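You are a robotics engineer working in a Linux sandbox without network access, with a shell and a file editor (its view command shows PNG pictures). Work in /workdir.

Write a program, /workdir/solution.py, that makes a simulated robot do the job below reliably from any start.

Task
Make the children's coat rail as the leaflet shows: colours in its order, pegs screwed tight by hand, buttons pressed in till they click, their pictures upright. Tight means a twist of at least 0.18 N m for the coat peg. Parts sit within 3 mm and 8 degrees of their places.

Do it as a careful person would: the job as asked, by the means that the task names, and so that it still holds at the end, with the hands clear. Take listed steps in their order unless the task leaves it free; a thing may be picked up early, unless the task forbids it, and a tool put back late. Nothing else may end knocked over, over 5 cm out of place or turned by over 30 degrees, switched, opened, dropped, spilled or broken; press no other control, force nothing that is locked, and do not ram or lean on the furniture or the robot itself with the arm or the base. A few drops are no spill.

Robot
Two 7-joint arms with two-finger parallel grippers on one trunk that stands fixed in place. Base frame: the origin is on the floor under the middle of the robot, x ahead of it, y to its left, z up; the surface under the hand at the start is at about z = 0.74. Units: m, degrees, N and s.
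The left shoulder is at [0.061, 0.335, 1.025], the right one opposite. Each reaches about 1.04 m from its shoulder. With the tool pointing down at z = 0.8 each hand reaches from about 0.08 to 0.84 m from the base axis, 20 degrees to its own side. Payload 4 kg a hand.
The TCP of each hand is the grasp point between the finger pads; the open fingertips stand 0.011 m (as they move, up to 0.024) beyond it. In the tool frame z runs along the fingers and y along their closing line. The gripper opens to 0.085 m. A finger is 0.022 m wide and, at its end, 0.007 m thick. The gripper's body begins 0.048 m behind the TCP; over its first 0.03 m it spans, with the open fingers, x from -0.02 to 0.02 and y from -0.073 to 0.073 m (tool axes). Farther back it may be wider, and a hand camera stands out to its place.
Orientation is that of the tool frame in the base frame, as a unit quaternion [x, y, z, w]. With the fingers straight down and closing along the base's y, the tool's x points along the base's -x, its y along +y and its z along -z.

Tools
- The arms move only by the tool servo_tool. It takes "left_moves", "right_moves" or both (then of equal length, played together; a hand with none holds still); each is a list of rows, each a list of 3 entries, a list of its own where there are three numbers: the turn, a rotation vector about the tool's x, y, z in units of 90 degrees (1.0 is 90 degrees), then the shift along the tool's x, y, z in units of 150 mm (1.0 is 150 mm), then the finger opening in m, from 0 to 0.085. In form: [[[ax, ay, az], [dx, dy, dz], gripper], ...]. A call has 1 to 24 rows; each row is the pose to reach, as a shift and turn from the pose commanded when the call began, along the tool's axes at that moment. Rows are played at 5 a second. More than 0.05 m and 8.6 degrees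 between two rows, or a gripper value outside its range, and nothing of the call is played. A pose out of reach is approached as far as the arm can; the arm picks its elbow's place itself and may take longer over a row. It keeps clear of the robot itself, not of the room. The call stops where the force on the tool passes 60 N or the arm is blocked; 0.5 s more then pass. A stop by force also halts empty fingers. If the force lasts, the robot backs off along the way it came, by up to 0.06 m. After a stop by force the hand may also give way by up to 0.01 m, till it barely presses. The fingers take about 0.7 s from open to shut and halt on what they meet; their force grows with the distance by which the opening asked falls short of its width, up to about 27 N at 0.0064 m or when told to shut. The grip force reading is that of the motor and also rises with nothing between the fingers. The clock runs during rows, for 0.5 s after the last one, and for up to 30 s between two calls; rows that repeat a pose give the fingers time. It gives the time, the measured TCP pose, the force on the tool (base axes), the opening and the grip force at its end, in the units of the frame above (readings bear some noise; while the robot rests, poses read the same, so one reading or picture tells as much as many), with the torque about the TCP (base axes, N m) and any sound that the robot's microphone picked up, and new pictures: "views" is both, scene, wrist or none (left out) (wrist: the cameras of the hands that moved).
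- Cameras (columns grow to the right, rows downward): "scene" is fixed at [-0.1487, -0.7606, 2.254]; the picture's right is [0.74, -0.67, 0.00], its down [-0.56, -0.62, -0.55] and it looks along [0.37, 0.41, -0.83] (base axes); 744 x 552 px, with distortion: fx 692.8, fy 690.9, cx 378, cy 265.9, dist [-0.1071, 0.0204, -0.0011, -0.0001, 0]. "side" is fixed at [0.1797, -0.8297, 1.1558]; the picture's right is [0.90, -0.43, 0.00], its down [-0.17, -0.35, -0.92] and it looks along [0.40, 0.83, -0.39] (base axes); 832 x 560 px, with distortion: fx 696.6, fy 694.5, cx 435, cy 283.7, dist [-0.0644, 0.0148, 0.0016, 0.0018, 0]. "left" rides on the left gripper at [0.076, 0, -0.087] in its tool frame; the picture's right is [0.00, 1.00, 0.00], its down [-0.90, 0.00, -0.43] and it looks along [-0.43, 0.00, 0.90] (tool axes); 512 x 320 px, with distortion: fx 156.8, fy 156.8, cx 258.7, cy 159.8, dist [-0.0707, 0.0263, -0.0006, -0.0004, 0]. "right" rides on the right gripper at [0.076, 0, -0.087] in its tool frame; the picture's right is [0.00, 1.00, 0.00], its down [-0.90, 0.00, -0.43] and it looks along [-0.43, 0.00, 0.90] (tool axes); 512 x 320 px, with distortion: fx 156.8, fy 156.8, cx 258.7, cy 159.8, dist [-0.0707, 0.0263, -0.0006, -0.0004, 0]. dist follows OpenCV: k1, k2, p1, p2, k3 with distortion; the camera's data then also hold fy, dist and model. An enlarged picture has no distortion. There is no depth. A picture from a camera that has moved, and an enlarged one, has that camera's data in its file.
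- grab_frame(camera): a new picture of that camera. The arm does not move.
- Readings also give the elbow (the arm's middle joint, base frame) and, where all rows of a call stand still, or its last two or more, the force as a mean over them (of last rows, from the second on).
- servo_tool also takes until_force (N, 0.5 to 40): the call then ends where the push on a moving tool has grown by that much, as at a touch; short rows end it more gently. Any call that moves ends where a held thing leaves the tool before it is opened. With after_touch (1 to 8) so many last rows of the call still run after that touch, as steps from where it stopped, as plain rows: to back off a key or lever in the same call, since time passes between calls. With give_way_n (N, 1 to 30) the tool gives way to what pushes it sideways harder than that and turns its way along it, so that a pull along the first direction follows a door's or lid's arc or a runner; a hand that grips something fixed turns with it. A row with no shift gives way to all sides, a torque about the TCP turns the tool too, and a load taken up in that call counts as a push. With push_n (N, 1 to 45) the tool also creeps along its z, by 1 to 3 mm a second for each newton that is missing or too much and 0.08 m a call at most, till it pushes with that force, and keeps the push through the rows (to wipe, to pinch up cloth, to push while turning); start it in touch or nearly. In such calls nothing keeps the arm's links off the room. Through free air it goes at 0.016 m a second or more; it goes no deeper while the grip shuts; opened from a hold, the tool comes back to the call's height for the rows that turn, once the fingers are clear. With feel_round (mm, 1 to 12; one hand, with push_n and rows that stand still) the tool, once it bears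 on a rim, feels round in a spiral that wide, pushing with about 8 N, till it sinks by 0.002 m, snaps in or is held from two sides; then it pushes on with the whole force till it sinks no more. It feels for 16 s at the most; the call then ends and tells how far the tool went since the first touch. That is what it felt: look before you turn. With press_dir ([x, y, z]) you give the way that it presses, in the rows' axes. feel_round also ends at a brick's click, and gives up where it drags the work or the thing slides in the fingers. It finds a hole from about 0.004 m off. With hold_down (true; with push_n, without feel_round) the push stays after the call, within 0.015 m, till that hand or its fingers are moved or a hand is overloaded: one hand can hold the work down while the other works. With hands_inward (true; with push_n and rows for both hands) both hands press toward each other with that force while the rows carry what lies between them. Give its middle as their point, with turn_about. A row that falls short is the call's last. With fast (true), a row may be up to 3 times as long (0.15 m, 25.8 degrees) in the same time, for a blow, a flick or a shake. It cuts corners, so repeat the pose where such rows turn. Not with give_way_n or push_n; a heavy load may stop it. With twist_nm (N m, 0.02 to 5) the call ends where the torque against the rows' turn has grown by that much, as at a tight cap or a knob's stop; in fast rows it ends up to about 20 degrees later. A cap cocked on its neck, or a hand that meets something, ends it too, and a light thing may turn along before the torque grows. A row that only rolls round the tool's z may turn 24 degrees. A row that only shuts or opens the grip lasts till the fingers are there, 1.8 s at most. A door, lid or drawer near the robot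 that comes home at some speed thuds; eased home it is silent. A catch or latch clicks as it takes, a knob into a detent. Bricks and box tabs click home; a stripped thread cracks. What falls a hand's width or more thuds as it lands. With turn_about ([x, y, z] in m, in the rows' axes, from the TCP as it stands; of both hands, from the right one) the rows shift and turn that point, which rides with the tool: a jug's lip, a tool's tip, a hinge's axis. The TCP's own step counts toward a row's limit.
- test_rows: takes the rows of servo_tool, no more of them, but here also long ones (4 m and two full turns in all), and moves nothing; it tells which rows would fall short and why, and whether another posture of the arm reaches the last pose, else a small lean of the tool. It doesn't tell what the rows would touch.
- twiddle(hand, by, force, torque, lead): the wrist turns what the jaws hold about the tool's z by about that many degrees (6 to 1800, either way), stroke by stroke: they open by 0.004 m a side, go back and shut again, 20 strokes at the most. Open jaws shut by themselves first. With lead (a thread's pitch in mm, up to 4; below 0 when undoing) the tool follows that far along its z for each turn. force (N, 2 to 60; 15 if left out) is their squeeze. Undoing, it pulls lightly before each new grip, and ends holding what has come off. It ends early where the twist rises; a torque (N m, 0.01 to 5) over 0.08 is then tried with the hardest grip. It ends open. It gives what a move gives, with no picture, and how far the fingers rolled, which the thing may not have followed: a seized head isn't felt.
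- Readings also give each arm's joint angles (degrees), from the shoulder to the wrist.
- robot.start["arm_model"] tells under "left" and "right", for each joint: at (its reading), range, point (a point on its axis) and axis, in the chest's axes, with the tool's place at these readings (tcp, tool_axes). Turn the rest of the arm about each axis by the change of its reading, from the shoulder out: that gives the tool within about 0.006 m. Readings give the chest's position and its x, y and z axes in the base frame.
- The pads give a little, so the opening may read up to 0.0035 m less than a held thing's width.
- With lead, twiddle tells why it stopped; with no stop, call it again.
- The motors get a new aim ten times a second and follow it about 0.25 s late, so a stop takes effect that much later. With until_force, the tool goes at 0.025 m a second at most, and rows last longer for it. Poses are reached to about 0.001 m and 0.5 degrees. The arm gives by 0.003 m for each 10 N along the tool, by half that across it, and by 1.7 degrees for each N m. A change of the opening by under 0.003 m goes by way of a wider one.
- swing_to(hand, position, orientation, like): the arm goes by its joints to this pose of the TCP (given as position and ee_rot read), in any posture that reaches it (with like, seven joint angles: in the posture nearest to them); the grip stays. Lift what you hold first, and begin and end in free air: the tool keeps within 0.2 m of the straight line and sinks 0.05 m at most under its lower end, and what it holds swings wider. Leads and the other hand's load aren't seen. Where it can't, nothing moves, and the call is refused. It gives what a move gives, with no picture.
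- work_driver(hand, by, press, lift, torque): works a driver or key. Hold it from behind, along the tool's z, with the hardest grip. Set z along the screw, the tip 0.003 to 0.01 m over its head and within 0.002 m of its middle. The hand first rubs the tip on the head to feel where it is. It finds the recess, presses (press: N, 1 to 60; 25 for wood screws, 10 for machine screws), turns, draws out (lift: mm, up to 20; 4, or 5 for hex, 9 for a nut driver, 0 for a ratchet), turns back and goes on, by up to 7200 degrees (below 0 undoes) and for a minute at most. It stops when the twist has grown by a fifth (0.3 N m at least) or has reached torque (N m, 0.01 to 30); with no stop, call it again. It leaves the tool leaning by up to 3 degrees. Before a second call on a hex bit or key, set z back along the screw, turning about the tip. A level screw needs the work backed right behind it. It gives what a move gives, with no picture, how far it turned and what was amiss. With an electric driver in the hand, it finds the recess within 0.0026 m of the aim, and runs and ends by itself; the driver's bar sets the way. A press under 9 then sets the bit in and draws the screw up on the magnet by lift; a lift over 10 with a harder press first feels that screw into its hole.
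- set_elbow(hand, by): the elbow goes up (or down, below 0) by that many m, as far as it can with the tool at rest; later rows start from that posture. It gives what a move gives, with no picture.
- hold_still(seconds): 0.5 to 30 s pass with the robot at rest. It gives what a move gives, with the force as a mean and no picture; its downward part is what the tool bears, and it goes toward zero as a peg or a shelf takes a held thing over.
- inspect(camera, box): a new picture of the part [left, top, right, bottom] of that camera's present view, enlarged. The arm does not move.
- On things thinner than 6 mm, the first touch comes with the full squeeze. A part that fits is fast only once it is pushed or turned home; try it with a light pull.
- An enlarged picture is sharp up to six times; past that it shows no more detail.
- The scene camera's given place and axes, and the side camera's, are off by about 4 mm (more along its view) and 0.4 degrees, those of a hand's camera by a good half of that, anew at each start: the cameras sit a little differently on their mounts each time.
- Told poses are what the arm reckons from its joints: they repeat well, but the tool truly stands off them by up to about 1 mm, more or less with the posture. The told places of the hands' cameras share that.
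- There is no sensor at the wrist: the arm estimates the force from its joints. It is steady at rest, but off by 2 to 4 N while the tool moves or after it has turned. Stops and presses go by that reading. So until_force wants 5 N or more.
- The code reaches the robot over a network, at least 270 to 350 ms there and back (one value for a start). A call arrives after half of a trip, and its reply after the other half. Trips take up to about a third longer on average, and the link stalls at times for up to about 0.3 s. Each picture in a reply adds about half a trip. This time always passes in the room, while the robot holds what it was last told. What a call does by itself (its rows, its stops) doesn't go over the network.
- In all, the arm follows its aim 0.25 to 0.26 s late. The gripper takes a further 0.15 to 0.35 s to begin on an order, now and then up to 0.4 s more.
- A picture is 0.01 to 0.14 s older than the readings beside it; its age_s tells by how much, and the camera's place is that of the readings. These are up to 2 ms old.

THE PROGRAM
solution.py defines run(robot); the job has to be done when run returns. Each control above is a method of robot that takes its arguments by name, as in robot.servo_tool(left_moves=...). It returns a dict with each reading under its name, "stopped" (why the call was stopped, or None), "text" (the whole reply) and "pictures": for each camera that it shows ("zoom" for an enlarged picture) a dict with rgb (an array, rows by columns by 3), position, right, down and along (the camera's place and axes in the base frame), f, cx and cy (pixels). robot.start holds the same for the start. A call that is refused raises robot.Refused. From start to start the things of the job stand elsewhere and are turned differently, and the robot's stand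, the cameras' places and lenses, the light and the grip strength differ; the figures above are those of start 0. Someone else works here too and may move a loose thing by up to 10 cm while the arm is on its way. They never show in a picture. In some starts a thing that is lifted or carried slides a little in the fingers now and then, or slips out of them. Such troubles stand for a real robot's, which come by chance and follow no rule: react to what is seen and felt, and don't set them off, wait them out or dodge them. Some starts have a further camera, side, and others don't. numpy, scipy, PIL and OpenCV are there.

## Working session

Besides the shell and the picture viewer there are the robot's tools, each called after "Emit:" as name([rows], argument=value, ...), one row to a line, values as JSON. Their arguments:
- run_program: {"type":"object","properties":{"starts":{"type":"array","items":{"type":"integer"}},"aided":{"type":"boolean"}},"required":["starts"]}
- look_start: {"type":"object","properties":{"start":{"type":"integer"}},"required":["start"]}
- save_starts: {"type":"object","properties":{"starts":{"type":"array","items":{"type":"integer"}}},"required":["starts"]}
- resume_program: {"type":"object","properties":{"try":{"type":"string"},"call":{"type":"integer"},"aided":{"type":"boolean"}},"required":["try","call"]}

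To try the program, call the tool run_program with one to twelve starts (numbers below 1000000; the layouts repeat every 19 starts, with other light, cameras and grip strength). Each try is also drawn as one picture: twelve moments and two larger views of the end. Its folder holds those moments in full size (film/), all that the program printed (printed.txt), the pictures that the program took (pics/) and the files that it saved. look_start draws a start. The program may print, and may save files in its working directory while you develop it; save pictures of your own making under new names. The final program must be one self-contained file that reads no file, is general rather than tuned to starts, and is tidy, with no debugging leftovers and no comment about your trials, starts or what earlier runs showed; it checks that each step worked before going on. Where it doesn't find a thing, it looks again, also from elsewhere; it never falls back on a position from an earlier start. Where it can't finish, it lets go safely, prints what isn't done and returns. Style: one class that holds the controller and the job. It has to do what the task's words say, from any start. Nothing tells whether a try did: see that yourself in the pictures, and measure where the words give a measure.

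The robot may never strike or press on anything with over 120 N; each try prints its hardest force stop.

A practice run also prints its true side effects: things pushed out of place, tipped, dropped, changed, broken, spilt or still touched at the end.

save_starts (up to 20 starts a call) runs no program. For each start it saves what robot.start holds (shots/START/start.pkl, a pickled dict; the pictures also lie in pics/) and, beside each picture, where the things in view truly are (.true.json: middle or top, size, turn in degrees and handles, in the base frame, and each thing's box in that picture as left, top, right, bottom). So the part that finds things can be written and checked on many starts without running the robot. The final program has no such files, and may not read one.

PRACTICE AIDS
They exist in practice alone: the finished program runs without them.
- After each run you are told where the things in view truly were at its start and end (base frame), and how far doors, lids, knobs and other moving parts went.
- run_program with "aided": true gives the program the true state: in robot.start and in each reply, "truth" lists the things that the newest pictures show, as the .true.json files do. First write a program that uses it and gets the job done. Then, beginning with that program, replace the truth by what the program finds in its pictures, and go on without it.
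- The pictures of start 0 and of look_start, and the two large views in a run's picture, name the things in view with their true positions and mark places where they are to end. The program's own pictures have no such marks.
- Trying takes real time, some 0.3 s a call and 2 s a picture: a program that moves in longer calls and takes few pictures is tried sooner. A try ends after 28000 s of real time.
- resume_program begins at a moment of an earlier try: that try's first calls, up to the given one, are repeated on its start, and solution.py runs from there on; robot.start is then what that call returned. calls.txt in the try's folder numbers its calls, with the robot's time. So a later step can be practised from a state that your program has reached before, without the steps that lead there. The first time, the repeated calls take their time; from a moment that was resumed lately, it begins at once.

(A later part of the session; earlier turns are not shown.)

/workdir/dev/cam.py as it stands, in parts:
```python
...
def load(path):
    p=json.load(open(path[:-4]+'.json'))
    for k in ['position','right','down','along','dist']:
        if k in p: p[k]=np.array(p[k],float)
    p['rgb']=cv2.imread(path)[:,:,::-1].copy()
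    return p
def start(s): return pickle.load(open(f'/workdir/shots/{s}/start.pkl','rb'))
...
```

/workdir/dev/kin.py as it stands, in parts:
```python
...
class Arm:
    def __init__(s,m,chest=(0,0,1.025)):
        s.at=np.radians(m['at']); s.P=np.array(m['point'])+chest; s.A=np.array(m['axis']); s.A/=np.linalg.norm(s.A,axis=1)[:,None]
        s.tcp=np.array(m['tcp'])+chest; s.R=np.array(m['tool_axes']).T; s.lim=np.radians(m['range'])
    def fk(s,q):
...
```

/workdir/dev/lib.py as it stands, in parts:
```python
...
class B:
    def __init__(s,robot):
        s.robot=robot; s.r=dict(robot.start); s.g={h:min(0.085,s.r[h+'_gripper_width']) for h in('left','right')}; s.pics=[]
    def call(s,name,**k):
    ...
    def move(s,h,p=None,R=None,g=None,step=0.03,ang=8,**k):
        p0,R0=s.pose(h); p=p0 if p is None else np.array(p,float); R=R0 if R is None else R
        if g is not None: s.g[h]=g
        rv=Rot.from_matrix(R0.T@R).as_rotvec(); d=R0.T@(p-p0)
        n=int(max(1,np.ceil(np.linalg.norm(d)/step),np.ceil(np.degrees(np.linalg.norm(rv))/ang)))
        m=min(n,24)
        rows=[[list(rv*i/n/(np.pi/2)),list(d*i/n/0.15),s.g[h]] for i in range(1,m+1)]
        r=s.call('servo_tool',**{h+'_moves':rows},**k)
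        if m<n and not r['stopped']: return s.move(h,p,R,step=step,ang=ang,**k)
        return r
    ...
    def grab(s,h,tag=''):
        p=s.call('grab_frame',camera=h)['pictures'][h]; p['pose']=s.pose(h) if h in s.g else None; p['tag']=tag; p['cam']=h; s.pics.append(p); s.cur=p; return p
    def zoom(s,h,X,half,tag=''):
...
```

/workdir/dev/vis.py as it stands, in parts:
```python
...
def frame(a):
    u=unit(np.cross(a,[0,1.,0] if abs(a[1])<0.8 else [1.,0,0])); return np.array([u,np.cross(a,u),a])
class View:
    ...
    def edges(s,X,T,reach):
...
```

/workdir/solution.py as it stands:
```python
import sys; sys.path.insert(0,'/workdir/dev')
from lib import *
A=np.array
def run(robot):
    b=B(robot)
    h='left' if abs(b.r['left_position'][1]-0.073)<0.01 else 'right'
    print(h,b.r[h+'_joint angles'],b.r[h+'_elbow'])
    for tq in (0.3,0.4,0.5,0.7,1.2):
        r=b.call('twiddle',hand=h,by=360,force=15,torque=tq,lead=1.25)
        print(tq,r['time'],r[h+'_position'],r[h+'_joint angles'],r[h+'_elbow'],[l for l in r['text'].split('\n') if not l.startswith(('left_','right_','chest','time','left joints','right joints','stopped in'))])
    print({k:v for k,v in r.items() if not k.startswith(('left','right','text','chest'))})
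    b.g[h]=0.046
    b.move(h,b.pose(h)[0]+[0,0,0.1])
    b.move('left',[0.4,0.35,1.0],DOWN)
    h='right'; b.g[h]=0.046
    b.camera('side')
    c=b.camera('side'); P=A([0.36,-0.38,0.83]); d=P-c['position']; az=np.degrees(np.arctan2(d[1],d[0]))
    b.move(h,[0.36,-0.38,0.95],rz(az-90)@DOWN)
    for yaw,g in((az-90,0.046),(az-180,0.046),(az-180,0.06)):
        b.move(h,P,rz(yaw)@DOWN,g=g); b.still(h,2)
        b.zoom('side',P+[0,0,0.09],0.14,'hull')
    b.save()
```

```bash
cd /workdir; cat > job.py <<'E'
"""Builds the children's coat rail: the buttons, then the collars, then the pegs.

Everything is found with the hands' cameras, by fitting the parts' known shapes to the edges in
enlarged pictures. A part that lies tilted, or out of reach of the hand that can fit it, is first
set down on a free spot and taken anew. Poses are 4 x 4 matrices in the base frame; a part's z is
its axis, and a button's x points to the top of its picture.
"""
from itertools import product
from types import SimpleNamespace as Record

import cv2
import numpy as np
from numpy.linalg import inv, norm
from scipy.optimize import least_squares
from scipy.spatial.transform import Rotation

MM = 0.001
AHEAD, LEFT, UP = np.eye(3)
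LEVEL = np.array([1.0, 1.0, 0.0])
DOWN = np.diag([-1.0, 1.0, -1.0])
SIDES = {'right': -1, 'left': 1}

# Heights of the surfaces; each arm is zeroed to them by a touch on the board.
TABLE = 0.74
MAT = TABLE + 0.010
BOARD = MAT + 0.016
CRUISE = MAT + 0.070            # what travels stays above a standing peg
HEADROOM = TABLE + 0.57         # the shelf overhangs the space behind the board
BOARD_HALF = (0.056, 0.225)
SLOTS = 0.088 * np.arange(2, -3, -1)        # along the board, from left to right
SOCKET_ROW, STUD_ROW = 0.0285, -0.024       # across the board
LEAFLET_LEAN = 33

# The arm
WRIST, REACH = 0.31, 0.712      # from the TCP to the wrist; from the shoulder to the wrist at most
JOINT_LIMITS = np.radians([[-170, -120, -170, 22, -170, 10, -168], [170, 120, 170, 141, 170, 113, 168]])
REST_JOINTS = [0, 20, 0, 115, 0, 45, 135]
GAP = 0.014                     # the open fingers stand this much wider than the part
LOOK, POISE = 0.11, 0.03        # distances from a grasp at which the part is looked at
STEEPEST = 70                   # the greatest lean of the tool
TIGHT, STILL_TIGHT, THREAD = 0.25, 0.2, 1.25

# Boxes of the hand camera's picture that the fingers leave free
HALVES = ([0, 20, 272, 190], [240, 20, 512, 190])
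MIDDLE = [122, 20, 394, 190]
HUES = {'red': (345, 371), 'yellow': (39, 62), 'green': (85, 165), 'blue': (195, 242), 'purple': (250, 305)}
# The buttons' pictures, upright, as polygons in mm; all but the boat as their right half
HALF_PICTURES = [
    [(0, -10.3), (8.7, 0), (9.7, 2.5), (9.2, 5.6), (7, 7.9), (4.3, 8.5), (1.8, 7.7), (0, 6)],
    [(0, 9.4), (4, 8.6), (7.2, 6.3), (9.3, 3), (10, -0.5), (2.5, -0.5), (2.5, -10), (0, -10)],
    [(0, 11.9), (6.6, 1.8), (3, 1.8), (9, -6.6), (1.9, -6.6), (1.9, -11.3), (0, -11.3)],
    [(0, 11.3), (10.8, 0.6), (7.2, 0.6), (7.2, -9.6), (2, -9.6), (2, -2.4), (0, -2.4)]]
BOAT = [[(-10, -4), (10, -4), (6, -9.6), (-6, -9.6)], [(0.6, -2.5), (8.4, -2.5), (0.6, 11.4)],
        [(-0.6, -2.5), (-7.2, -2.5), (-0.6, 7.2)]]
PICTURES = [[half, [(-x, y) for x, y in half]] for half in HALF_PICTURES] + [BOAT]


def turned_shape(profile, rings, hole=0, **more):
    """A solid of revolution from (radius, height) pairs in mm; `rings` are its sharp rims."""
    profile = np.array(profile, float) * MM
    half = profile[-1, 1] / 2
    return Record(profile=profile - [0, half], rings=rings, hole=hole * MM, half=half,
                  radius=profile[:, 0].max(), **more)


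# hold: the height of the grasp above the part's middle; depth: how far the fingertips pass it;
# base: the height of the fitted part's foot; entry: the way from its first touch to there.
SHAPES = {
    'button': turned_shape([(15.3, 0), (16, 1.3), (16, 17), (15, 18)], [1, 2], hold=0.004, depth=0.0045,
                           row=SOCKET_ROW, base=BOARD - 0.006, entry=0.006),
    'collar': turned_shape([(22, 0), (22, 6), (20.6, 8.4)], [0, 2], 4.2, hold=0.0003, depth=0.003,
                           row=STUD_ROW, base=BOARD, entry=0.015),
    'peg': turned_shape([(11.2, 0), (9.7, 14.8), (9.7, 35.6), (15, 44.5), (15, 55.1), (13.5, 58.5)], [0, 5],
                        hold=0.020, depth=0.007, row=STUD_ROW, base=BOARD + 0.008, entry=0.007),
    'dowel': turned_shape([(3, 0), (3, 10)], [0, 1]),
    'stud': turned_shape([(3.9, 0), (3.9, 6), (3.1, 7)], [2]),
    'socket': turned_shape([(16.8, 0), (16.8, 0.01)], [1])}
STEPS = ('button', 'collar', 'peg')


# ---------------------------------------------------------------- geometry

def unit(vector):
    return vector / np.maximum(norm(vector, axis=-1, keepdims=True), 1e-12)


def angle(a, b):
    return np.degrees(np.arccos(np.clip(a @ b, -1, 1)))


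def wrap(degrees):
    return (degrees + 180) % 360 - 180


def bearing(vector):
    return np.degrees(np.arctan2(vector[1], vector[0]))


def turn(axis, degrees):
    return cv2.Rodrigues(np.radians(degrees) * np.asarray(axis, float))[0]


def rotvec(rotation):
    return Rotation.from_matrix(rotation).as_rotvec()


def swing(a, b):
    """The least rotation that takes the direction a to b."""
    return turn(unit(np.cross(a, b)), angle(a, b))


def pose_of(position, rotation=np.eye(3)):
    pose = np.eye(4)
    pose[:3, :3], pose[:3, 3] = rotation, position
    return pose


def stood(centre, axis, toward=AHEAD):
    """The pose with its z along `axis` and its x as near to `toward` as may be."""
    y = unit(np.cross(axis, toward if abs(axis @ toward) < 0.9 else UP if abs(axis[2]) < 0.9 else LEFT))
    return pose_of(centre, np.column_stack([np.cross(y, axis), y, axis]))


def pointing_down(position, yaw, lean=0):
    """A tool pose; at yaw 0 its camera is on the robot's side, and `lean` points the fingers ahead."""
    return pose_of(position, turn(LEFT, -lean) @ turn(UP, yaw) @ DOWN)


def yaw_of(tool):
    return bearing(swing(tool[:3, 2], -UP) @ -tool[:3, 0])


def shifted(pose, by):
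    return pose_of(pose[:3, 3] + by, pose[:3, :3])


def backed(tool, by):
    return shifted(tool, -by * tool[:3, 2])


def apply(pose, points):
    return np.asarray(points) @ pose[:3, :3].T + pose[:3, 3]


def apart(a, b):
    """The distance and the angle between two poses."""
    return norm(a[:3, 3] - b[:3, 3]), np.degrees(norm(rotvec(a[:3, :3].T @ b[:3, :3])))


def tilted_axes(tilts, count):
    return [turn(UP, 360 * i / count) @ turn(LEFT, tilt) @ UP for tilt in tilts for i in range(count)]


def path(start, goal, step=0.035, long_way=False):
    """Poses a row apart on the straight way; the roll may go the long way round."""
    yaw = yaw_of(start)
    roll = wrap(yaw_of(goal) - yaw)
    roll -= 360 * np.sign(roll) * long_way
    count = max(norm(goal[:3, 3] - start[:3, 3]) / step, (abs(roll) + angle(start[:3, 2], goal[:3, 2])) / 7.3)
    poses = []
    for t in np.linspace(0, 1, int(count) + 2)[1:]:
        blend = (1 - t) * start + t * goal
        poses.append(pose_of(blend[:3, 3], swing(-UP, unit(blend[:3, 2])) @ turn(UP, yaw + t * roll) @ DOWN))
    return poses


def circle(radius, height, step):
    """Points and tangents of a circle about z."""
    phi = np.linspace(0, 2 * np.pi, max(16, int(2 * np.pi * radius / step)), endpoint=False)
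    cos, sin = np.cos(phi), np.sin(phi)
    return np.c_[radius * cos, radius * sin, height + 0 * phi], np.c_[-sin, cos, 0 * phi]


def skin(shape):
    return np.vstack([circle(radius, height, 0.008)[0] for radius, height in shape.profile])


def rest_height(shape, axis):
    """How high the middle of a shape with this axis stands over its lowest point."""
    return (shape.profile @ [np.hypot(*axis[:2]), -axis[2]]).max()


# ---------------------------------------------------------------- the room that things take

def fingertip(width):
    """How far the fingertips stand beyond the TCP at this opening."""
    return np.sqrt(0.0571 ** 2 - (width / 2 - 0.0049) ** 2) - 0.0325


def hull(width):
    """Points that fill the fingers, the gripper's body and its camera, in the tool frame."""
    tip, y = fingertip(width), width / 2
    boxes = [(0.008, (-0.011, 0.011), (y, y + 0.007), (tip, tip)),
             (0.009, (-0.012, 0.012), (y, y + 0.013), (tip - 0.033, tip - 0.007)),
             (0.012, (-0.018, 0.018), (y, y + 0.033), (tip - 0.052, tip - 0.042)),
             (0.024, (-0.02, 0.02), (0.01, 0.07), (-0.09, -0.05)),
             (0.024, (-0.053, 0.04), (0.012, 0.036), (-0.13, -0.085)),
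             (0.024, (0.063, 0.098), (0.008, 0.024), (-0.125, -0.084)),
             (0.04, (-0.038, 0.078), (0.015, 0.046), (-0.18, -0.14))]
    half = np.array([point for step, *spans in boxes for point in product(
        *(np.linspace(low, high, int(np.ceil((high - low) / step)) + 1) for low, high in spans))])
    return np.vstack([half, half * [1, -1, 1]])


def block(frame, xs, ys, zs):
    """An obstacle: the box between these bounds in `frame`."""
    low, high = np.transpose([xs, ys, zs])
    return Record(pose=frame @ pose_of((low + high) / 2), half=(high - low) / 2, round=False)


def drum(pose, shape, margin=0.003):
    """An obstacle: the cylinder round a shape."""
    return Record(pose=pose, half=np.array([shape.radius, shape.radius, shape.half]) + margin, round=True)


def clearance(points, obstacles):
    """The least distance from the points to the obstacles, up to 0.1 m; below zero inside one."""
    least, middle = 0.1, points.mean(0)
    spread = norm(points - middle, axis=1).max()
    for thing in obstacles:
        if norm(thing.pose[:3, 3] - middle) - norm(thing.half) - spread < least:
            local = (points - thing.pose[:3, 3]) @ thing.pose[:3, :3]
            if thing.round:
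                local[:, :2] = np.hypot(local[:, :1], local[:, 1:2]) * [1, 0]
            over = np.abs(local) - thing.half
            least = min(least, (norm(np.maximum(over, 0), axis=1) + np.minimum(over.max(1), 0)).min())
    return least


def arm_state(arm, joints):
    """The tool's pose, the Jacobian and the joints' places at these joint angles."""
    moved, points, axes = np.eye(4), [], []
    for point, axis, change in zip(arm.points, arm.axes, np.degrees(joints) - arm.at):
        points.append(apply(moved, point))
        axes.append(moved[:3, :3] @ axis)
        rotation = turn(axis, change)
        moved = moved @ pose_of(point - rotation @ point, rotation)
    tool, points, axes = moved @ arm.tool, np.array(points), np.array(axes)
    return tool, np.vstack([np.cross(axes, tool[:3, 3] - points).T, axes.T]), points


def rehearse(arm, joints, poses, room):
    """The joint angles after these poses; None if a joint nears its stop or a link the room."""
    low, high = np.minimum(JOINT_LIMITS[0], joints - 0.05), np.maximum(JOINT_LIMITS[1], joints + 0.05)
    links = []
    for goal in poses:
        for _ in range(2):
            tool, jacobian, points = arm_state(arm, joints)
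            error = np.r_[goal[:3, 3] - tool[:3, 3], cv2.Rodrigues(goal[:3, :3] @ tool[:3, :3].T)[0].ravel()]
            joints = joints + jacobian.T @ np.linalg.solve(jacobian @ jacobian.T + 1e-6 * np.eye(6), error)
        if (joints < low).any() or (joints > high).any() or norm(error) > 0.03:
            return None
        links += [np.linspace(points[3], points[5], 5), np.linspace(points[5], points[6], 3)]
    return joints if clearance(np.vstack(links), room) > 0.06 else None


# ---------------------------------------------------------------- pictures

def make_view(picture):
    """An enlarged picture with its camera and the maps that the searches work on."""
    rgb = picture['rgb']
    view = Record(eye=np.array(picture['position'], float), f=picture['f'],
                  axes=np.array([picture['right'], picture['down'], picture['along']], float),
                  centre=np.array([picture['cx'], picture['cy']]), size=np.array(rgb.shape[1::-1]))
    smooth = cv2.GaussianBlur(rgb.astype(np.float32), (0, 0), 0.7)
    view.tone = np.log(smooth + 14) @ np.float32([[0.25, 1, 0.45], [0.35, -1, 0.45], [0.1, 0, -0.9]])
    hue, saturation, value = cv2.split(cv2.cvtColor(smooth / 255, cv2.COLOR_RGB2HSV))
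    view.wood = np.uint8((hue > 12) & (hue < 45) & (saturation > 0.28))
    view.colours = {colour: np.uint8(((hue - low) % 360 < high - low) & (value > 0.1)
                                     & (saturation > (0.45 if colour == 'yellow' else 0.24)))
                    for colour, (low, high) in HUES.items()}
    # Edge directions, as doubled angles, at about a millimetre a pixel
    view.coarse = min(1.0, norm(cast(view, view.size / 2, MAT) - view.eye) / (view.f * MM))
    small = cv2.resize(view.tone, None, fx=view.coarse, fy=view.coarse, interpolation=cv2.INTER_AREA)
    dx, dy = cv2.Sobel(small, cv2.CV_32F, 1, 0) / 4, cv2.Sobel(small, cv2.CV_32F, 0, 1) / 4
    xx, yy, xy = (dx * dx).sum(2), (dy * dy).sum(2), (dx * dy).sum(2)
    view.grain = cv2.GaussianBlur(np.dstack([xx - yy, 2 * xy]) / (xx + yy + 0.06 ** 2)[..., None], (0, 0), 0.8)
    return view


def corrected(view, fix):
    """The view with its camera shifted by fix[:3] and turned by fix[3:], in the camera's axes."""
    return Record(**{**vars(view), 'eye': view.eye + fix[:3] @ view.axes,
                     'axes': cv2.Rodrigues(fix[3:])[0] @ view.axes})


def project(view, points):
    local = (points - view.eye) @ view.axes.T
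    return local[..., :2] / np.maximum(local[..., 2:], MM) * view.f + view.centre


def cast(view, pixel, height):
    """The point at this height that a pixel shows."""
    ray = np.r_[(pixel - view.centre) / view.f, 1] @ view.axes
    return view.eye + ray * (height - view.eye[2]) / min(ray[2], -0.1)


def inside(view, pixels, margin=2):
    return ((pixels > margin) & (pixels < view.size - 1 - margin)).all(-1)


def sample(image, pixels, border=cv2.BORDER_REPLICATE):
    return cv2.remap(image, pixels.astype(np.float32), None, cv2.INTER_LINEAR, borderMode=border)


def across(view, points, tangents):
    """The picture's directions across a curve."""
    along = unit(project(view, points + 1e-4 * tangents) - project(view, points))
    return along[:, ::-1] * [-1, 1]


def outline(shape, pose, eye, step=0.0015):
    """Points and tangents of the edges of a shape that are seen from `eye`."""
    eye, profile = apply(inv(pose), eye), shape.profile
    out, phi = np.hypot(*eye[:2]), np.arctan2(eye[1], eye[0])
    # The radius that each band of the profile has when it is drawn out to the height of the eye
    flare = profile[:-1, 0] + np.diff(profile[:, 0]) * (eye[2] - profile[:-1, 1]) / np.diff(profile[:, 1])
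    curves = [circle(shape.hole, np.sign(eye[2]) * shape.half, step)] if shape.hole else []
    for i, (radius, height) in enumerate(profile):
        points, tangents = circle(radius, height, step)
        if i in shape.rings:
            curves.append((points, tangents))
        elif 0 < i < len(flare):
            facing = points[:, :2] @ eye[:2] / radius
            rim = (facing > flare[i - 1]) != (facing > flare[i])
            curves.append((points[rim], tangents[rim]))
        if i < len(flare) and abs(flare[i]) < out and profile[i + 1, 1] - height > 0.002:
            for side in phi + np.arccos(flare[i] / out) * np.array([1, -1]):
                low, high = profile[i:i + 2] @ [[np.cos(side), np.sin(side), 0], [0, 0, 1]]
                points = np.linspace(low, high, int(norm(high - low) / step) + 3)[1:-1]
                curves.append((points, 0 * points + unit(high - low)))
    points, tangents = map(np.vstack, zip(*curves))
    sight = points[:, None] + unit(eye - points)[:, None] * np.geomspace(0.0004, 0.07, 22)[:, None]
    wall = np.interp(sight[..., 2], profile[:, 1], profile[:, 0], left=0, right=0)
    seen = (np.hypot(sight[..., 0], sight[..., 1]) > wall - 0.00005).all(1)
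    return apply(pose, points[seen]), tangents[seen] @ pose[:3, :3].T


def sweep(view, points, tangents, reach, step):
    """The best score, with its level shift, of laying a curve along the picture's edges."""
    steps = np.arange(-reach, reach + step / 2, step)
    shifts = np.dstack([*np.meshgrid(steps, steps), np.zeros((len(steps),) * 2)]).reshape(-1, 3)
    local = np.float32((points - view.eye) @ view.axes.T) + np.float32(shifts @ view.axes.T)[:, None]
    pixels = local[..., :2] / local[..., 2:] * np.float32(view.f * view.coarse)
    grain = sample(view.grain, pixels + np.float32((view.centre + 0.5) * view.coarse - 0.5), cv2.BORDER_CONSTANT)
    x, y = across(view, points, tangents).T
    scores = grain.reshape(len(shifts), -1) @ np.float32(np.c_[x * x - y * y, 2 * x * y]).ravel()
    return scores.max() / len(points), shifts[scores.argmax()]


def slide(view, shape, pose, reach, step=0.0012):
    score, shift = sweep(view, *outline(shape, pose, view.eye, 0.003), reach, step)
    return score, shifted(pose, shift)


def nearest_edges(view, pixels, normals, reach):
    """The offset of the nearest edge along each normal, in pixels, and how clear it is (0 to 1)."""
    steps = np.arange(-np.ceil(reach) - 2, np.ceil(reach) + 2.5)
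    lines = pixels[:, None] + steps[:, None] * normals[:, None]
    sideways = normals[:, None, ::-1] * [1, -1]
    tone = sum(sample(view.tone, lines + k * sideways) for k in range(-2, 3)) / 5
    slope, steps = norm(tone[:, 2:] - tone[:, :-2], axis=2), steps[2:-2]
    before, here, after = slope[:, :-2], slope[:, 1:-1], slope[:, 2:]
    merit = ((here >= before) & (here > after)) * np.minimum(here, 0.25 + 0.1 * here) * np.exp(-(steps / reach) ** 2)
    best = np.arange(len(pixels)), merit.argmax(1)
    a, b, c = before[best], here[best], after[best]
    offsets = steps[best[1]] + np.clip(0.5 * (a - c) / np.minimum(a - 2 * b + c, -1e-6), -0.5, 0.5)
    return offsets, np.clip((b - 0.015) / 0.06, 0, 1) * (merit[best] > 0) * inside(view, pixels)


def fit(view, shape, pose, rise=0.005, tilt=0.4, reaches=(3, 2, 1.3, 0.8, 0.6, 0.5)):
    """Draws a shape's outline onto the picture's edges; `rise` and `tilt` say how far its height
    and axis are in doubt. Gives the share of the outline that lies on an edge, and the pose."""
    first, prior = pose, 1 / np.array([0.01, 0.01, rise, tilt, tilt]) ** 2
    for reach in MM * np.array(reaches):
        points, tangents = outline(shape, pose, view.eye)
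        pixels, normals = project(view, points), across(view, points, tangents)
        scale = view.f / ((pose[:3, 3] - view.eye) @ view.axes[2])
        offsets, clear = nearest_edges(view, pixels, normals, max(reach * scale, 1.5))
        motions = [*np.eye(3), *(np.cross(pose[:3, k], points - pose[:3, 3]) for k in (0, 1))]
        jacobian = np.array([((project(view, points + 1e-5 * motion) - pixels) * normals).sum(1)
                             for motion in motions]) / 1e-5 / scale
        pull = np.r_[first[:3, 3] - pose[:3, 3], np.cross(pose[:3, 2], first[:3, 2]) @ pose[:3, :2]]
        change = np.zeros(5)
        for _ in range(4):
            weights = clear / (1 + ((offsets / scale - change @ jacobian) / (0.35 * reach)) ** 2) / (0.4 * MM) ** 2
            change = np.linalg.solve((jacobian * weights) @ jacobian.T + np.diag(prior),
                                     (jacobian * weights) @ offsets / scale + prior * pull)
        pose = pose_of(pose[:3, 3] + change[:3], pose[:3, :3] @ cv2.Rodrigues(np.r_[change[3:], 0])[0])
    return (clear * np.exp(-(offsets / max(0.4 * MM * scale, 1)) ** 2)).mean(), pose


def fit_level(view, shape, pose, rise=1e-6):
    """A fit that keeps the axis, and unless told otherwise the height."""
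    return fit(view, shape, pose, rise, 1e-6, (1.5, 1, 0.7, 0.5, 0.5))


def best_fit(view, guesses, reach):
    """The best (score, kind, pose) that comes of some (kind, pose) guesses."""
    slid = sorted(((*slide(view, SHAPES[kind], pose, reach), kind) for kind, pose in guesses), key=lambda s: -s[0])
    fits = [(*fit(view, SHAPES[kind], pose), kind) for _, pose, kind in slid[:6]]
    score, pose, kind = max(fits, key=lambda found: found[0])
    return score, kind, pose


def read_face(view, pose):
    """A button's pose, set right by the face that the camera sees: its picture, or its blank back."""
    facing = np.sign((view.eye - pose[:3, 3]) @ pose[:3, 2])
    face = stood(pose[:3, 3], facing * pose[:3, 2], pose[:3, 0])
    radii, phi = np.arange(1, 14.1, 0.5)[:, None], np.radians(np.arange(360))
    top, left = radii * np.cos(phi), radii * np.sin(phi)
    disc = np.dstack([top * MM, left * MM, 0 * top + SHAPES['button'].half])
    tone = sample(view.tone, project(view, apply(face, disc)))

    def spectrum(rings):
        rings = (rings - rings.mean(1, keepdims=True)) * np.sqrt(radii)
        return np.fft.rfft(rings / (norm(rings) + 1e-9))

    ink = norm(tone - np.median(tone[-3:], axis=(0, 1)), axis=2)
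    matches = []
    for polygons in PICTURES:
        drawing = np.zeros((300, 300), np.float32)
        for polygon in polygons:
            cv2.fillPoly(drawing, [np.int32(np.round(np.array(polygon) * 10 + 150))], 1)
        drawn = sample(cv2.GaussianBlur(drawing, (0, 0), 3), np.dstack([-left, top]) * 10 + 150)
        matches.append(np.fft.irfft((spectrum(ink) * spectrum(drawn).conj()).sum(0)))
    match = np.max(matches, axis=0)
    if match.max() > 0.5:
        return face @ pose_of(0, turn(UP, match.argmax()))
    return face @ pose_of(0, turn(AHEAD, 180))


def patches(view, mask, height, least, most):
    """The middles, at this height, of the mask's patches with an area in a range (mm²)."""
    mask = cv2.morphologyEx(mask, cv2.MORPH_OPEN, np.ones((3, 3), np.uint8))
    for contour in cv2.findContours(mask, cv2.RETR_LIST, cv2.CHAIN_APPROX_SIMPLE)[0]:
        moments = cv2.moments(cv2.convexHull(contour))
        if moments['m00'] > 8 and cv2.contourArea(contour, True) < 0:
            point = cast(view, np.array([moments['m10'], moments['m01']]) / moments['m00'], height)
            if least < moments['m00'] * ((point - view.eye) @ view.axes[2] / view.f / MM) ** 2 < most:
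                yield point


class CoatRail:
    """Drives the two arms and builds the rail. A step that goes wrong raises RuntimeError."""

    def __init__(self, robot):
        self.robot = robot
        self.state = dict(robot.start)
        self.arms = {hand: self.make_arm(hand) for hand in SIDES}
        self.hand = 'right'         # the one at work; the other rests
        self.held = None            # the part in it
        self.heard = ''
        self.board = np.eye(4)      # the board's middle, on the floor
        self.layout = None          # mat, table and leaflet, measured in the board's frame
        self.order = None           # the colours from left to right
        self.parts = []
        self.fitted = set()         # (kind, slot)
        self.failed_grasps = []

    # ------------------------------------------------------------ the job

    def build(self):
        try:
            self.get_ready()
            for kind in STEPS:
                for slot in [*range(len(SLOTS))] * 2:
                    self.persist(kind, slot)
                if any((kind, slot) not in self.fitted for slot in range(len(SLOTS))):
                    break
        except RuntimeError as trouble:
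            print('Stopped:', trouble)
        self.finish()

    def get_ready(self):
        for hand in SIDES:
            self.straighten(hand)
        self.find_board()
        for hand in SIDES:
            self.calibrate(hand)
        self.measure_layout()
        self.read_leaflet()
        self.search(self.all_found)

    def persist(self, kind, slot):
        for _ in range(4):
            if (kind, slot) in self.fitted:
                return
            try:
                self.mount(kind, slot)
            except RuntimeError as trouble:
                print(f'{self.order[slot]} place, {kind}: {trouble}')
                self.recover()

    def mount(self, kind, slot):
        """Brings a part to its seat, by way of a free spot as often as it takes, and fits it."""
        seat = self.seat(kind, slot)
        part = self.choose(kind, slot)
        for other in self.loose_near(seat, 0.05, part):
            self.clear_away(other)
        for _ in range(4):
            self.take(part, seat)
            plan = self.plan_put(self.hand, part, part.grip, seat)
            if plan and plan.final:
                self.insert(seat, plan.tool)
                self.fitted.add((kind, slot))
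                return
            self.set_down()
        raise RuntimeError('found no hold from which it can be fitted')

    def clear_away(self, part):
        self.take(part, None)
        self.set_down()

    def recover(self):
        """Frees the hand after a failed step, and looks for whatever it has lost."""
        lost = self.held and not self.gripping()
        try:
            if self.held and not lost:
                self.set_down()
            else:
                self.let_go()
            if lost:
                above = self.tool()[:3, 3] * LEVEL + (TABLE + 0.21) * UP
                self.travel(pointing_down(above, 30 * SIDES[self.hand], 15), 0.085)
                for box in HALVES:
                    self.scan(self.picture(box), thorough=True)
        except RuntimeError as trouble:
            print('While recovering:', trouble)
            if self.held:
                self.lower(0.2)
                self.let_go()

    def finish(self):
        try:
            self.recover()
            self.rest()
        except RuntimeError as trouble:
            print('The hand could not withdraw:', trouble)
        undone = [f'{kind} {slot + 1}' for kind in STEPS for slot in range(len(SLOTS))
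                  if (kind, slot) not in self.fitted]
        print('Not done (counted from the left): ' + ', '.join(undone) if undone else 'The rail is finished.')

    def seat(self, kind, slot):
        shape = SHAPES[kind]
        return self.board @ pose_of([shape.row, SLOTS[slot], shape.base + shape.half])

    # ------------------------------------------------------------ taking, fitting and setting down

    def take(self, part, seat):
        """Goes to a part, measures it twice on the way in, grasps it and lifts it."""
        shape = SHAPES[part.kind]
        opening = 2 * shape.radius + GAP
        for _ in range(5):
            self.raise_elbow()
            plan = self.plan_pick(part, seat)
            if not plan:
                self.make_way(part, seat)
                continue
            self.use(plan.hand)
            self.travel(backed(plan.tool, LOOK), opening)
            self.scan(self.picture(MIDDLE), near=part.pose[:3, 3])
            if self.close_in(part, plan):
                break
        else:
            raise RuntimeError('found no way to grasp it')
        tool = part.pose @ inv(plan.grip)
        self.failed_grasps.append(tool)
        self.follow(path(self.tool(), tool, 0.004), until_force=8)
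        if apart(self.tool(), tool)[0] > 0.0025:
            raise RuntimeError('the fingers met something')
        self.set_fingers(0)
        part.grip = inv(self.tool()) @ part.pose
        part.grip[1, 3] = 0
        self.held = part
        if not self.gripping():
            self.held = None
            raise RuntimeError('the fingers did not close on it')
        self.failed_grasps.pop()
        self.parts.remove(part)
        self.move(shifted(self.tool(), 0.025 * UP), 0.008)
        self.measure_grip()

    def close_in(self, part, plan):
        """Brings the open fingers over the part; False if it doesn't lie as the plan took it to."""
        for _ in range(2):
            self.measure(part)
            tool = part.pose @ inv(plan.grip)
            distance, degrees = apart(tool, plan.tool)
            if distance > 0.01 or degrees > 8 or self.room_to_grasp(part, tool, self.obstacles(part)) < -0.0005:
                return False
            self.settle(backed(tool, POISE))
        return True

    def make_way(self, part, seat):
        """With no grasp to be had, moves a neighbour aside, or else starts from fresh postures."""
        for other in self.loose_near(part.pose, 0.11, part) if seat is not None else []:
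            if self.plan_pick(other, None):
                return self.clear_away(other)
        self.rest()
        for hand in SIDES:
            self.straighten(hand)

    def insert(self, seat, tool):
        """Puts the held part into its seat, makes it fast and checks it."""
        part = self.held
        shape = SHAPES[part.kind]
        for attempt in range(3):
            self.travel(self.viewpoint(part, tool))
            seat = self.measure_seat(part.kind, seat)
            for _ in range(2):
                self.measure_grip()
                tool = self.aim(part, seat, tool)
                self.settle(shifted(tool, (shape.entry + 0.004) * UP))
            if self.press_home(part, tool, feel=attempt > 0):
                break
        else:
            raise RuntimeError('it does not go in')
        tight = part.kind != 'peg' or self.screw()
        self.let_go()
        self.check_seated(part, seat)
        if not tight:
            raise RuntimeError('the peg did not come tight')
        part.loose = False

    def aim(self, part, seat, tool):
        """The tool pose near `tool` that puts the part, as it now lies in the fingers, into its seat."""
        if not self.fit_to_insert(part, part.grip):
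            raise RuntimeError('it has shifted in the fingers')
        if part.kind != 'button':
            seat = stood(seat[:3, 3], UP, (tool @ part.grip)[:3, 0])
        return seat @ inv(part.grip)

    def press_home(self, part, tool, feel):
        """Lowers the part into its seat. A button has to click; a peg stops at the thread's start."""
        shape = SHAPES[part.kind]
        allowed = shape.entry + 0.001 if part.kind == 'peg' else 0.002
        self.heard = ''

        def short():
            return self.tool()[2, 3] - tool[2, 3]

        self.lower(short() + 0.003)
        if feel and short() > allowed:
            self.push(10, feel_round=3)
        if part.kind != 'button':
            return short() < allowed
        if 'snap' not in self.heard and short() < shape.entry - 0.002:
            self.push(15)
        return 'snap' in self.heard

    def screw(self):
        """Turns the peg down its stud; True once the twist has risen to tight."""
        rolled = 0
        for _ in range(6):
            torque = TIGHT if rolled < 2200 else STILL_TIGHT
            reply = self.call('twiddle', hand=self.hand, by=900, force=15, torque=torque, lead=THREAD)
            rolled += reply.get('fingers rolled', 0)
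            if 'hold nothing' in (reply['stopped'] or ''):
                raise RuntimeError('the peg has left the fingers')
            if 'rose to the torque' in (reply['stopped'] or ''):
                return True
        return False

    def set_down(self):
        """Stands or lays the held part on a free spot that both hands reach."""
        part = self.held
        plan = self.plan_put(self.hand, part, part.grip, None)
        if not plan:
            raise RuntimeError('found no spot to set it down')
        self.travel(shifted(plan.tool, 0.025 * UP))
        self.measure_grip()
        now = self.tool() @ part.grip
        self.lower(now[2, 3] - rest_height(SHAPES[part.kind], now[:3, 2]) - self.ground(now[:3, 3]) + 0.002)
        self.let_go()

    def let_go(self):
        """Opens the fingers and draws the hand up; a part that was in them is noted where it stays."""
        part, still_held = self.held, self.gripping()
        if part:
            self.held = None
            if still_held or self.state[self.hand + '_gripper_width'] > 2 * SHAPES[part.kind].radius:
                part.pose = self.tool() @ part.grip
                self.parts.append(part)
        arm = self.arms[self.hand]
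        width = self.state[self.hand + '_gripper_width']
        if arm.opening == 0:
            self.set_fingers(min(0.085, width + 0.010 if width > 0.02 else 0.06))
        rise = CRUISE + 0.01 - apply(self.tool(), hull(arm.opening))[:, 2].min()
        if rise > 0:
            self.move(shifted(self.tool(), max(rise, 0.06) * UP), 0.015)

    # ------------------------------------------------------------ planning

    def plan_pick(self, part, seat):
        """The best hand and grasp that are clear of everything and leave a way on."""
        obstacles, things = self.obstacles(part), self.things(part) + self.margins()
        cloud = hull(2 * SHAPES[part.kind].radius + GAP)
        options = sorted(self.grasps(part, seat), key=lambda option: option.cost)
        for first in range(0, len(options), 40):
            batch = [option for option in options[first:first + 40]
                     if self.room_to_grasp(part, option.tool, obstacles) > 0]
            for option in batch:
                option.cost += crowding(apply(option.tool, cloud), things)
            for option in sorted(batch, key=lambda option: option.cost):
                hand, look = option.hand, backed(option.tool, LOOK)
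                way = self.route(hand, self.tool(hand), self.joints(hand), look, cloud, self.obstacles())
                joints = way and rehearse(self.arms[hand], way.joints, path(look, option.tool), self.room())
                if joints is not None and self.plan_put(hand, part, option.grip, seat if option.direct else None,
                                                        (option.tool, joints), only_final=option.direct):
                    return option
        return None

    def grasps(self, part, seat):
        """Grasps across a part's axis within reach, costed by the handling that they leave to do."""
        shape, axis = SHAPES[part.kind], part.pose[:3, 2]
        held_at = apply(part.pose, shape.hold * UP)
        level = unit(np.cross(UP, axis)) if abs(axis[2]) < 0.999 else LEFT
        tip = fingertip(2 * shape.radius)
        for spin, pitch in product(range(0, 360, 15), (0, 12, 18, 24, 30, 37, 45, 55, 68, 90, 112, 135)):
            for sign, at_corner in product((1, -1) if pitch else (1,), (False, True)):
                y = turn(axis, spin) @ level
                z = turn(y, sign * pitch) @ -axis
                lean = angle(z, -UP)
                if lean > 50 or (at_corner and (part.kind != 'collar' or not pitch)):
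                    continue
                rotation = np.column_stack([np.cross(y, z), y, z])
                # A leaning hand takes a thin collar with the lower corners of its pads.
                spot = [-sign * 0.007, 0, tip - 0.0012] if at_corner else [0, 0, tip - shape.depth]
                tool = pose_of(held_at - rotation @ spot, rotation)
                grip = inv(tool) @ part.pose
                failed = sum(norm(old[:3, 3] - tool[:3, 3]) < 0.02 and abs(old[:3, 1] @ y) > 0.9
                             for old in self.failed_grasps)
                cost = (lean + pitch) / 30 + 10 * (pitch > STEEPEST) + at_corner + 4 * failed
                for hand in SIDES:
                    if self.stretch(hand, tool) < REACH:
                        effort = cost + self.strain(hand, tool)
                        yield Record(hand=hand, tool=tool, grip=grip, direct=False, cost=effort + 10)
                        if seat is not None and not pitch and self.stretch(hand, seat @ inv(grip)) < REACH:
                            effort += self.strain(hand, seat @ inv(grip)) if part.kind == 'button' else 0
                            yield Record(hand=hand, tool=tool, grip=grip, direct=True, cost=effort)

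    def plan_put(self, hand, part, grip, seat, start=None, only_final=False):
        """The tool pose that puts a part, held so, into its seat, or failing that on a free spot."""
        shape = SHAPES[part.kind]
        tool, joints = start or (self.tool(hand), self.joints(hand))
        axis = DOWN @ grip[:3, 2]
        lying = angle(axis, UP) > STEEPEST
        rest_axis = unit(axis * LEVEL) if lying else UP
        level = swing(axis, rest_axis) @ DOWN
        rotations = [turn(UP, yaw) @ level for yaw in range(0, 360, 15)]
        groups = []
        if seat is not None and self.fit_to_insert(part, grip):
            upright = [(seat @ inv(grip))[:3, :3]] if part.kind == 'button' else rotations
            groups.append((True, seat[:3, 3], upright))
        if not only_final:
            groups += [(False, spot + rest_height(shape, rest_axis) * UP, rotations) for spot in self.free_spots(part)]
        obstacles, things = self.obstacles(part), self.things(part)
        fingers = np.vstack([hull(2 * shape.radius), hull(2 * shape.radius + 0.010)])
        cloud = np.vstack([hull(2 * shape.radius), apply(grip, skin(shape))])
        for final, centre, choices in groups:
            options = []
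            for rotation in choices:
                goal = pose_of(centre - rotation @ grip[:3, 3], rotation)
                points = apply(goal, fingers)
                if self.stretch(hand, goal) < REACH and clearance(points, obstacles) > -0.001:
                    # A part laid down points sideways, where a leaning hand gets at it best.
                    cost = self.strain(hand, goal) + crowding(points, things) + 3 * abs(rotation[0] @ grip[:3, 2])
                    options.append((cost + abs(wrap(yaw_of(goal) - yaw_of(tool))) / 200, goal))
            for _, goal in sorted(options, key=lambda option: option[0])[:8]:
                hover = self.viewpoint(part, goal, cloud) if final else shifted(goal, 0.025 * UP)
                way = self.route(hand, tool, joints, hover, cloud, obstacles)
                if way and rehearse(self.arms[hand], way.joints, path(hover, goal), self.room()) is not None:
                    return Record(tool=goal, final=final)
        return None

    @staticmethod
    def fit_to_insert(part, grip):
        """Whether the part lies straight enough in the fingers; a peg must also be on the wrist's axis."""
        pitch = angle(grip[:3, 2], -UP)
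        return pitch < 3 and abs(grip[0, 3]) < 0.0015 if part.kind == 'peg' else pitch < 7

    def viewpoint(self, part, tool, cloud=None):
        """A clear pose over the seat from which the camera sees it past the held part."""
        cloud = self.cloud() if cloud is None else cloud
        for height in np.arange(0.02, 0.09, 0.01):
            pose = shifted(tool, (SHAPES[part.kind].entry + height) * UP - 0.028 * tool[:3, 0])
            if clearance(apply(pose, cloud), self.obstacles(part)) > 0.004:
                break
        return pose

    def free_spots(self, part):
        """The roomiest few places on the table between the robot and the mat."""
        front = apply(self.board, self.layout.mat[0][0] * AHEAD)[0]
        others = [other.pose[:3, 3] for other in self.parts if other is not part]
        spots = [np.array([front - x, y, TABLE]) for x in (0.07, 0.12) for y in np.linspace(-0.18, 0.18, 7)]

        def merit(spot):
            room = min([0.13] + [norm((spot - other) * LEVEL) for other in others])
            return room - 0.1 * abs(spot[1]) + 0.1 * spot[0]

        return sorted(spots, key=merit, reverse=True)[:3]

    def route(self, hand, start, joints, goal, cloud, obstacles):
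        """Legs up, across and down to a pose that the hand and the arm can follow, or None."""
        height = CRUISE - min((cloud @ pose[2, :3]).min() for pose in (start, goal))
        for lift, long_way in product((0, 0.02, 0.04), (False, True)):
            above = [shifted(pose, max(0, height + lift - pose[2, 3]) * UP) for pose in (start, goal)]
            legs = [path(start, above[0], 0.02), path(*above, long_way=long_way), path(above[1], goal, 0.02)]
            if (all(clearance(apply(pose, cloud), obstacles) > 0.006 for pose in legs[1])
                    and all(clearance(apply(pose, cloud), obstacles) > 0 for pose in legs[2])):
                end = rehearse(self.arms[hand], joints, sum(legs, []), self.room())
                if end is not None:
                    needed = [above[0][2, 3] > start[2, 3] + MM, True, above[1][2, 3] > goal[2, 3] + MM]
                    return Record(legs=[leg for leg, need in zip(legs, needed) if need], joints=end)
                if long_way:
                    break
        return None

    def room_to_grasp(self, part, tool, obstacles):
        """The clearance of the hand on its way in to a grasp, and as it closes."""
        width = 2 * SHAPES[part.kind].radius
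        open_hand = hull(width + GAP)
        return clearance(apply(tool, np.vstack([hull(width)] + [open_hand - back * UP for back in (0, 0.02, 0.05)])),
                         obstacles)

    def stretch(self, hand, tool):
        """The distance from the shoulder to the wrist once the tool is lifted from this pose."""
        return norm(backed(tool, WRIST)[:3, 3] + 0.07 * UP - self.arms[hand].points[1])

    def strain(self, hand, tool):
        """A cost for a stretched arm, and for a camera that is not toward the robot's middle."""
        return 15 * max(0, self.stretch(hand, tool) - 0.64) + abs((SIDES[hand] * yaw_of(tool) + 30) % 360 - 80) / 150

    def room(self):
        """What the whole arm keeps clear of: the table, whatever stands beside it, leaflet and shelf."""
        far, board, layout = (-2, 2), self.board, self.layout
        room = [block(board, far, far, (0, TABLE + 0.0007)), block(board, (0.09, 2), far, (HEADROOM + 0.015, 2))]
        if layout:
            room += [block(board, far, (-2, layout.table[0] + 0.01), (0, 2)),
                     block(board, far, (layout.table[1] - 0.01, 2), (0, 2)),
                     block(layout.leaflet, (-0.005, 0.1), np.add(layout.leaflet_ends, [-0.005, 0.005]), (-0.01, 0.35))]
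        return room

    def things(self, but=None):
        """The parts, studs and leaflet as obstacles."""
        studs = [drum(self.board @ pose_of([STUD_ROW, y, BOARD + 0.011]), SHAPES['stud']) for y in SLOTS]
        return [drum(part.pose, SHAPES[part.kind]) for part in self.parts if part is not but] + studs + self.room()[2:]

    def obstacles(self, but=None):
        (x, y), board = BOARD_HALF, self.board
        fixed = [block(board, (-x - 0.002, x + 0.002), (-y, y), (0, BOARD + 0.0007))]
        fixed += [block(board, (-x - 0.014, x + 0.014), (end - 0.026, end + 0.026), (0, BOARD - 0.002))
                  for end in (-y + 0.009, y - 0.009)]
        if self.layout:
            fixed.append(block(board, *(self.layout.mat + [-0.001, 0.001]), (0, MAT + 0.0007)))
        return fixed + self.room()[:2] + self.things(but)

    def margins(self):
        """The strip behind the mat, where other people's things may lie, is best kept out of."""
        return [block(self.board, (self.layout.mat[0][1] + 0.02, 2), (-2, 2), (0, CRUISE))]

    def ground(self, point):
        """The height of the surface under a point."""
        x, y, _ = apply(inv(self.board), point)
        (front, back), (right, left) = self.layout.mat
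        if abs(x) < BOARD_HALF[0] and abs(y) < BOARD_HALF[1]:
            return BOARD
        return MAT if front < x < back and right < y < left else TABLE

    # ------------------------------------------------------------ finding the workplace

    def find_board(self):
        x, y = BOARD_HALF
        curves = [circle(SHAPES['socket'].radius, 0, 0.003)] * len(SLOTS)
        curves = [(points + [SOCKET_ROW, slot, 0], tangents) for (points, tangents), slot in zip(curves, SLOTS)]
        corners = np.array([(-x, -y, 0), (-x, y, 0), (x, y, 0), (x, -y, 0)])
        curves += [(np.linspace(a, b, 20), np.tile(unit(b - a), (20, 1))) for a, b in zip(corners, np.roll(corners, 1, 0))]
        points, tangents = map(np.vstack, zip(*curves))
        self.board = pose_of([0.55, 0, 0])
        for ahead, side in product((0.55, 0.45), (0, -0.15, 0.15)):
            self.use('left' if side > 0 else 'right')
            self.travel(pointing_down([ahead, side, TABLE + 0.24], 0, 8), 0.085)
            view = self.picture(MIDDLE)
            guesses = [pose_of([ahead, side, BOARD], turn(UP, yaw)) for yaw in range(-10, 11, 2)]
            found = [(*sweep(view, apply(pose, points), tangents @ pose[:3, :3].T, 0.14, 0.002), pose) for pose in guesses]
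            score, shift, pose = max(found, key=lambda one: one[0])
            if score > 0.3:
                self.board = shifted(pose, shift - BOARD * UP)
                return
        raise RuntimeError('cannot find the board')

    def calibrate(self, hand):
        """Zeroes an arm's height on the board, then finds from sights of the sockets how its camera
        sits and where this arm has the board."""
        self.use(hand)
        arm, side = self.arms[hand], SIDES[hand]
        spot = apply(self.board, [0, 0.044 * side, BOARD + fingertip(0) + 0.012])
        self.travel(pointing_down(spot, 30 * side), 0)
        if not self.lower(0.035):
            raise RuntimeError('cannot feel the board')
        arm.offset[2] += BOARD + fingertip(0) - self.tool()[2, 3]
        sights = []
        for yaw, height in ((15, 0.07), (15, 0.18), (100, 0.12), (190, 0.18), (190, 0.07)):
            over = apply(self.board, [SOCKET_ROW, SLOTS[2 - side], BOARD + height])
            self.travel(pointing_down(over, yaw * side), 0.085)
            for y in SLOTS[1 - side:4 - side]:
                socket = np.array([SOCKET_ROW, y, BOARD])
                if self.in_sight(apply(self.board, socket)):
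                    view = self.close_up(apply(self.board, socket), 0.035)
                    _, pose = slide(view, SHAPES['socket'], self.board @ pose_of(socket), 0.014)
                    score, pose = fit_level(view, SHAPES['socket'], pose, 0.005)
                    if score > 0.5:
                        sights.append((view, socket, project(view, pose[:3, 3])))
        if len(sights) < 7:
            raise RuntimeError('cannot make out the sockets')
        spread = np.array([0.003] * 3 + [0.005] * 3 + [0.02, 0.02, 0.03])

        def board_of(scaled):
            x, y, yaw = (scaled * spread)[6:]
            return shifted(self.board @ pose_of(0, turn(UP, np.degrees(yaw))), [x, y, 0])

        def misses(scaled):
            fix, board = (scaled * spread)[:6], board_of(scaled)
            return np.concatenate([scaled] + [
                (project(corrected(view, fix), apply(board, socket)) - pixel) * (view.eye[2] - BOARD) / view.f / (0.2 * MM)
                for view, socket, pixel in sights])

        scaled = least_squares(misses, np.zeros(9), loss='soft_l1').x
        arm.camera_fix = (scaled * spread)[:6]
        arm.offset[:2] -= (scaled * spread)[6:8]
        self.board[:3, :3] = board_of(scaled)[:3, :3]

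    def measure_layout(self):
        """Finds the edges of mat, table and leaflet: each is where wood begins or ends."""
        views = []

        def edge(x, y, way, half_width, height, wood):
            steps = np.arange(0, 0.4, MM)
            lines = [x, y, height] + steps[:, None, None] * way + np.linspace(-1, 1, 25)[:, None] * half_width * np.cross(UP, way)
            pixels = [project(view, apply(self.board, lines)) for view in views]
            seen = sum(inside(view, at).sum(1) for view, at in zip(views, pixels))
            wooden = sum((inside(view, at) * sample(view.wood, at)).sum(1) for view, at in zip(views, pixels))
            changed = (seen > 0) & ((wooden > seen / 2) == wood) | (seen == 0) & (not wood)
            runs = np.flatnonzero(np.convolve(changed, np.ones(8), 'valid') == 8)
            return np.dot([x, y, 0], np.abs(way)) + way.sum() * steps[runs[0]] if len(runs) else np.nan

        for sideways in (0.25, 0.12, 0.36):
            views += self.tour(sideways)
            x, y = BOARD_HALF
            front, back = (edge(s * (x + 0.02), 0, s * AHEAD, y, MAT, True) for s in (-1, 1))
            right, left = (edge(0, s * (y + 0.03), s * LEFT, 0.09, MAT, True) for s in (-1, 1))
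            table = [edge(-0.1, end + 0.02 * s, s * LEFT, 0.1, TABLE, False) for s, end in ((-1, right), (1, left))]
            foot = edge(back + 0.008, 0, AHEAD, 0.15, TABLE + 0.001, False)
            ends = [edge(foot + 0.006, 0, s * LEFT, 0.002, TABLE + 0.009, True) for s in (-1, 1)]
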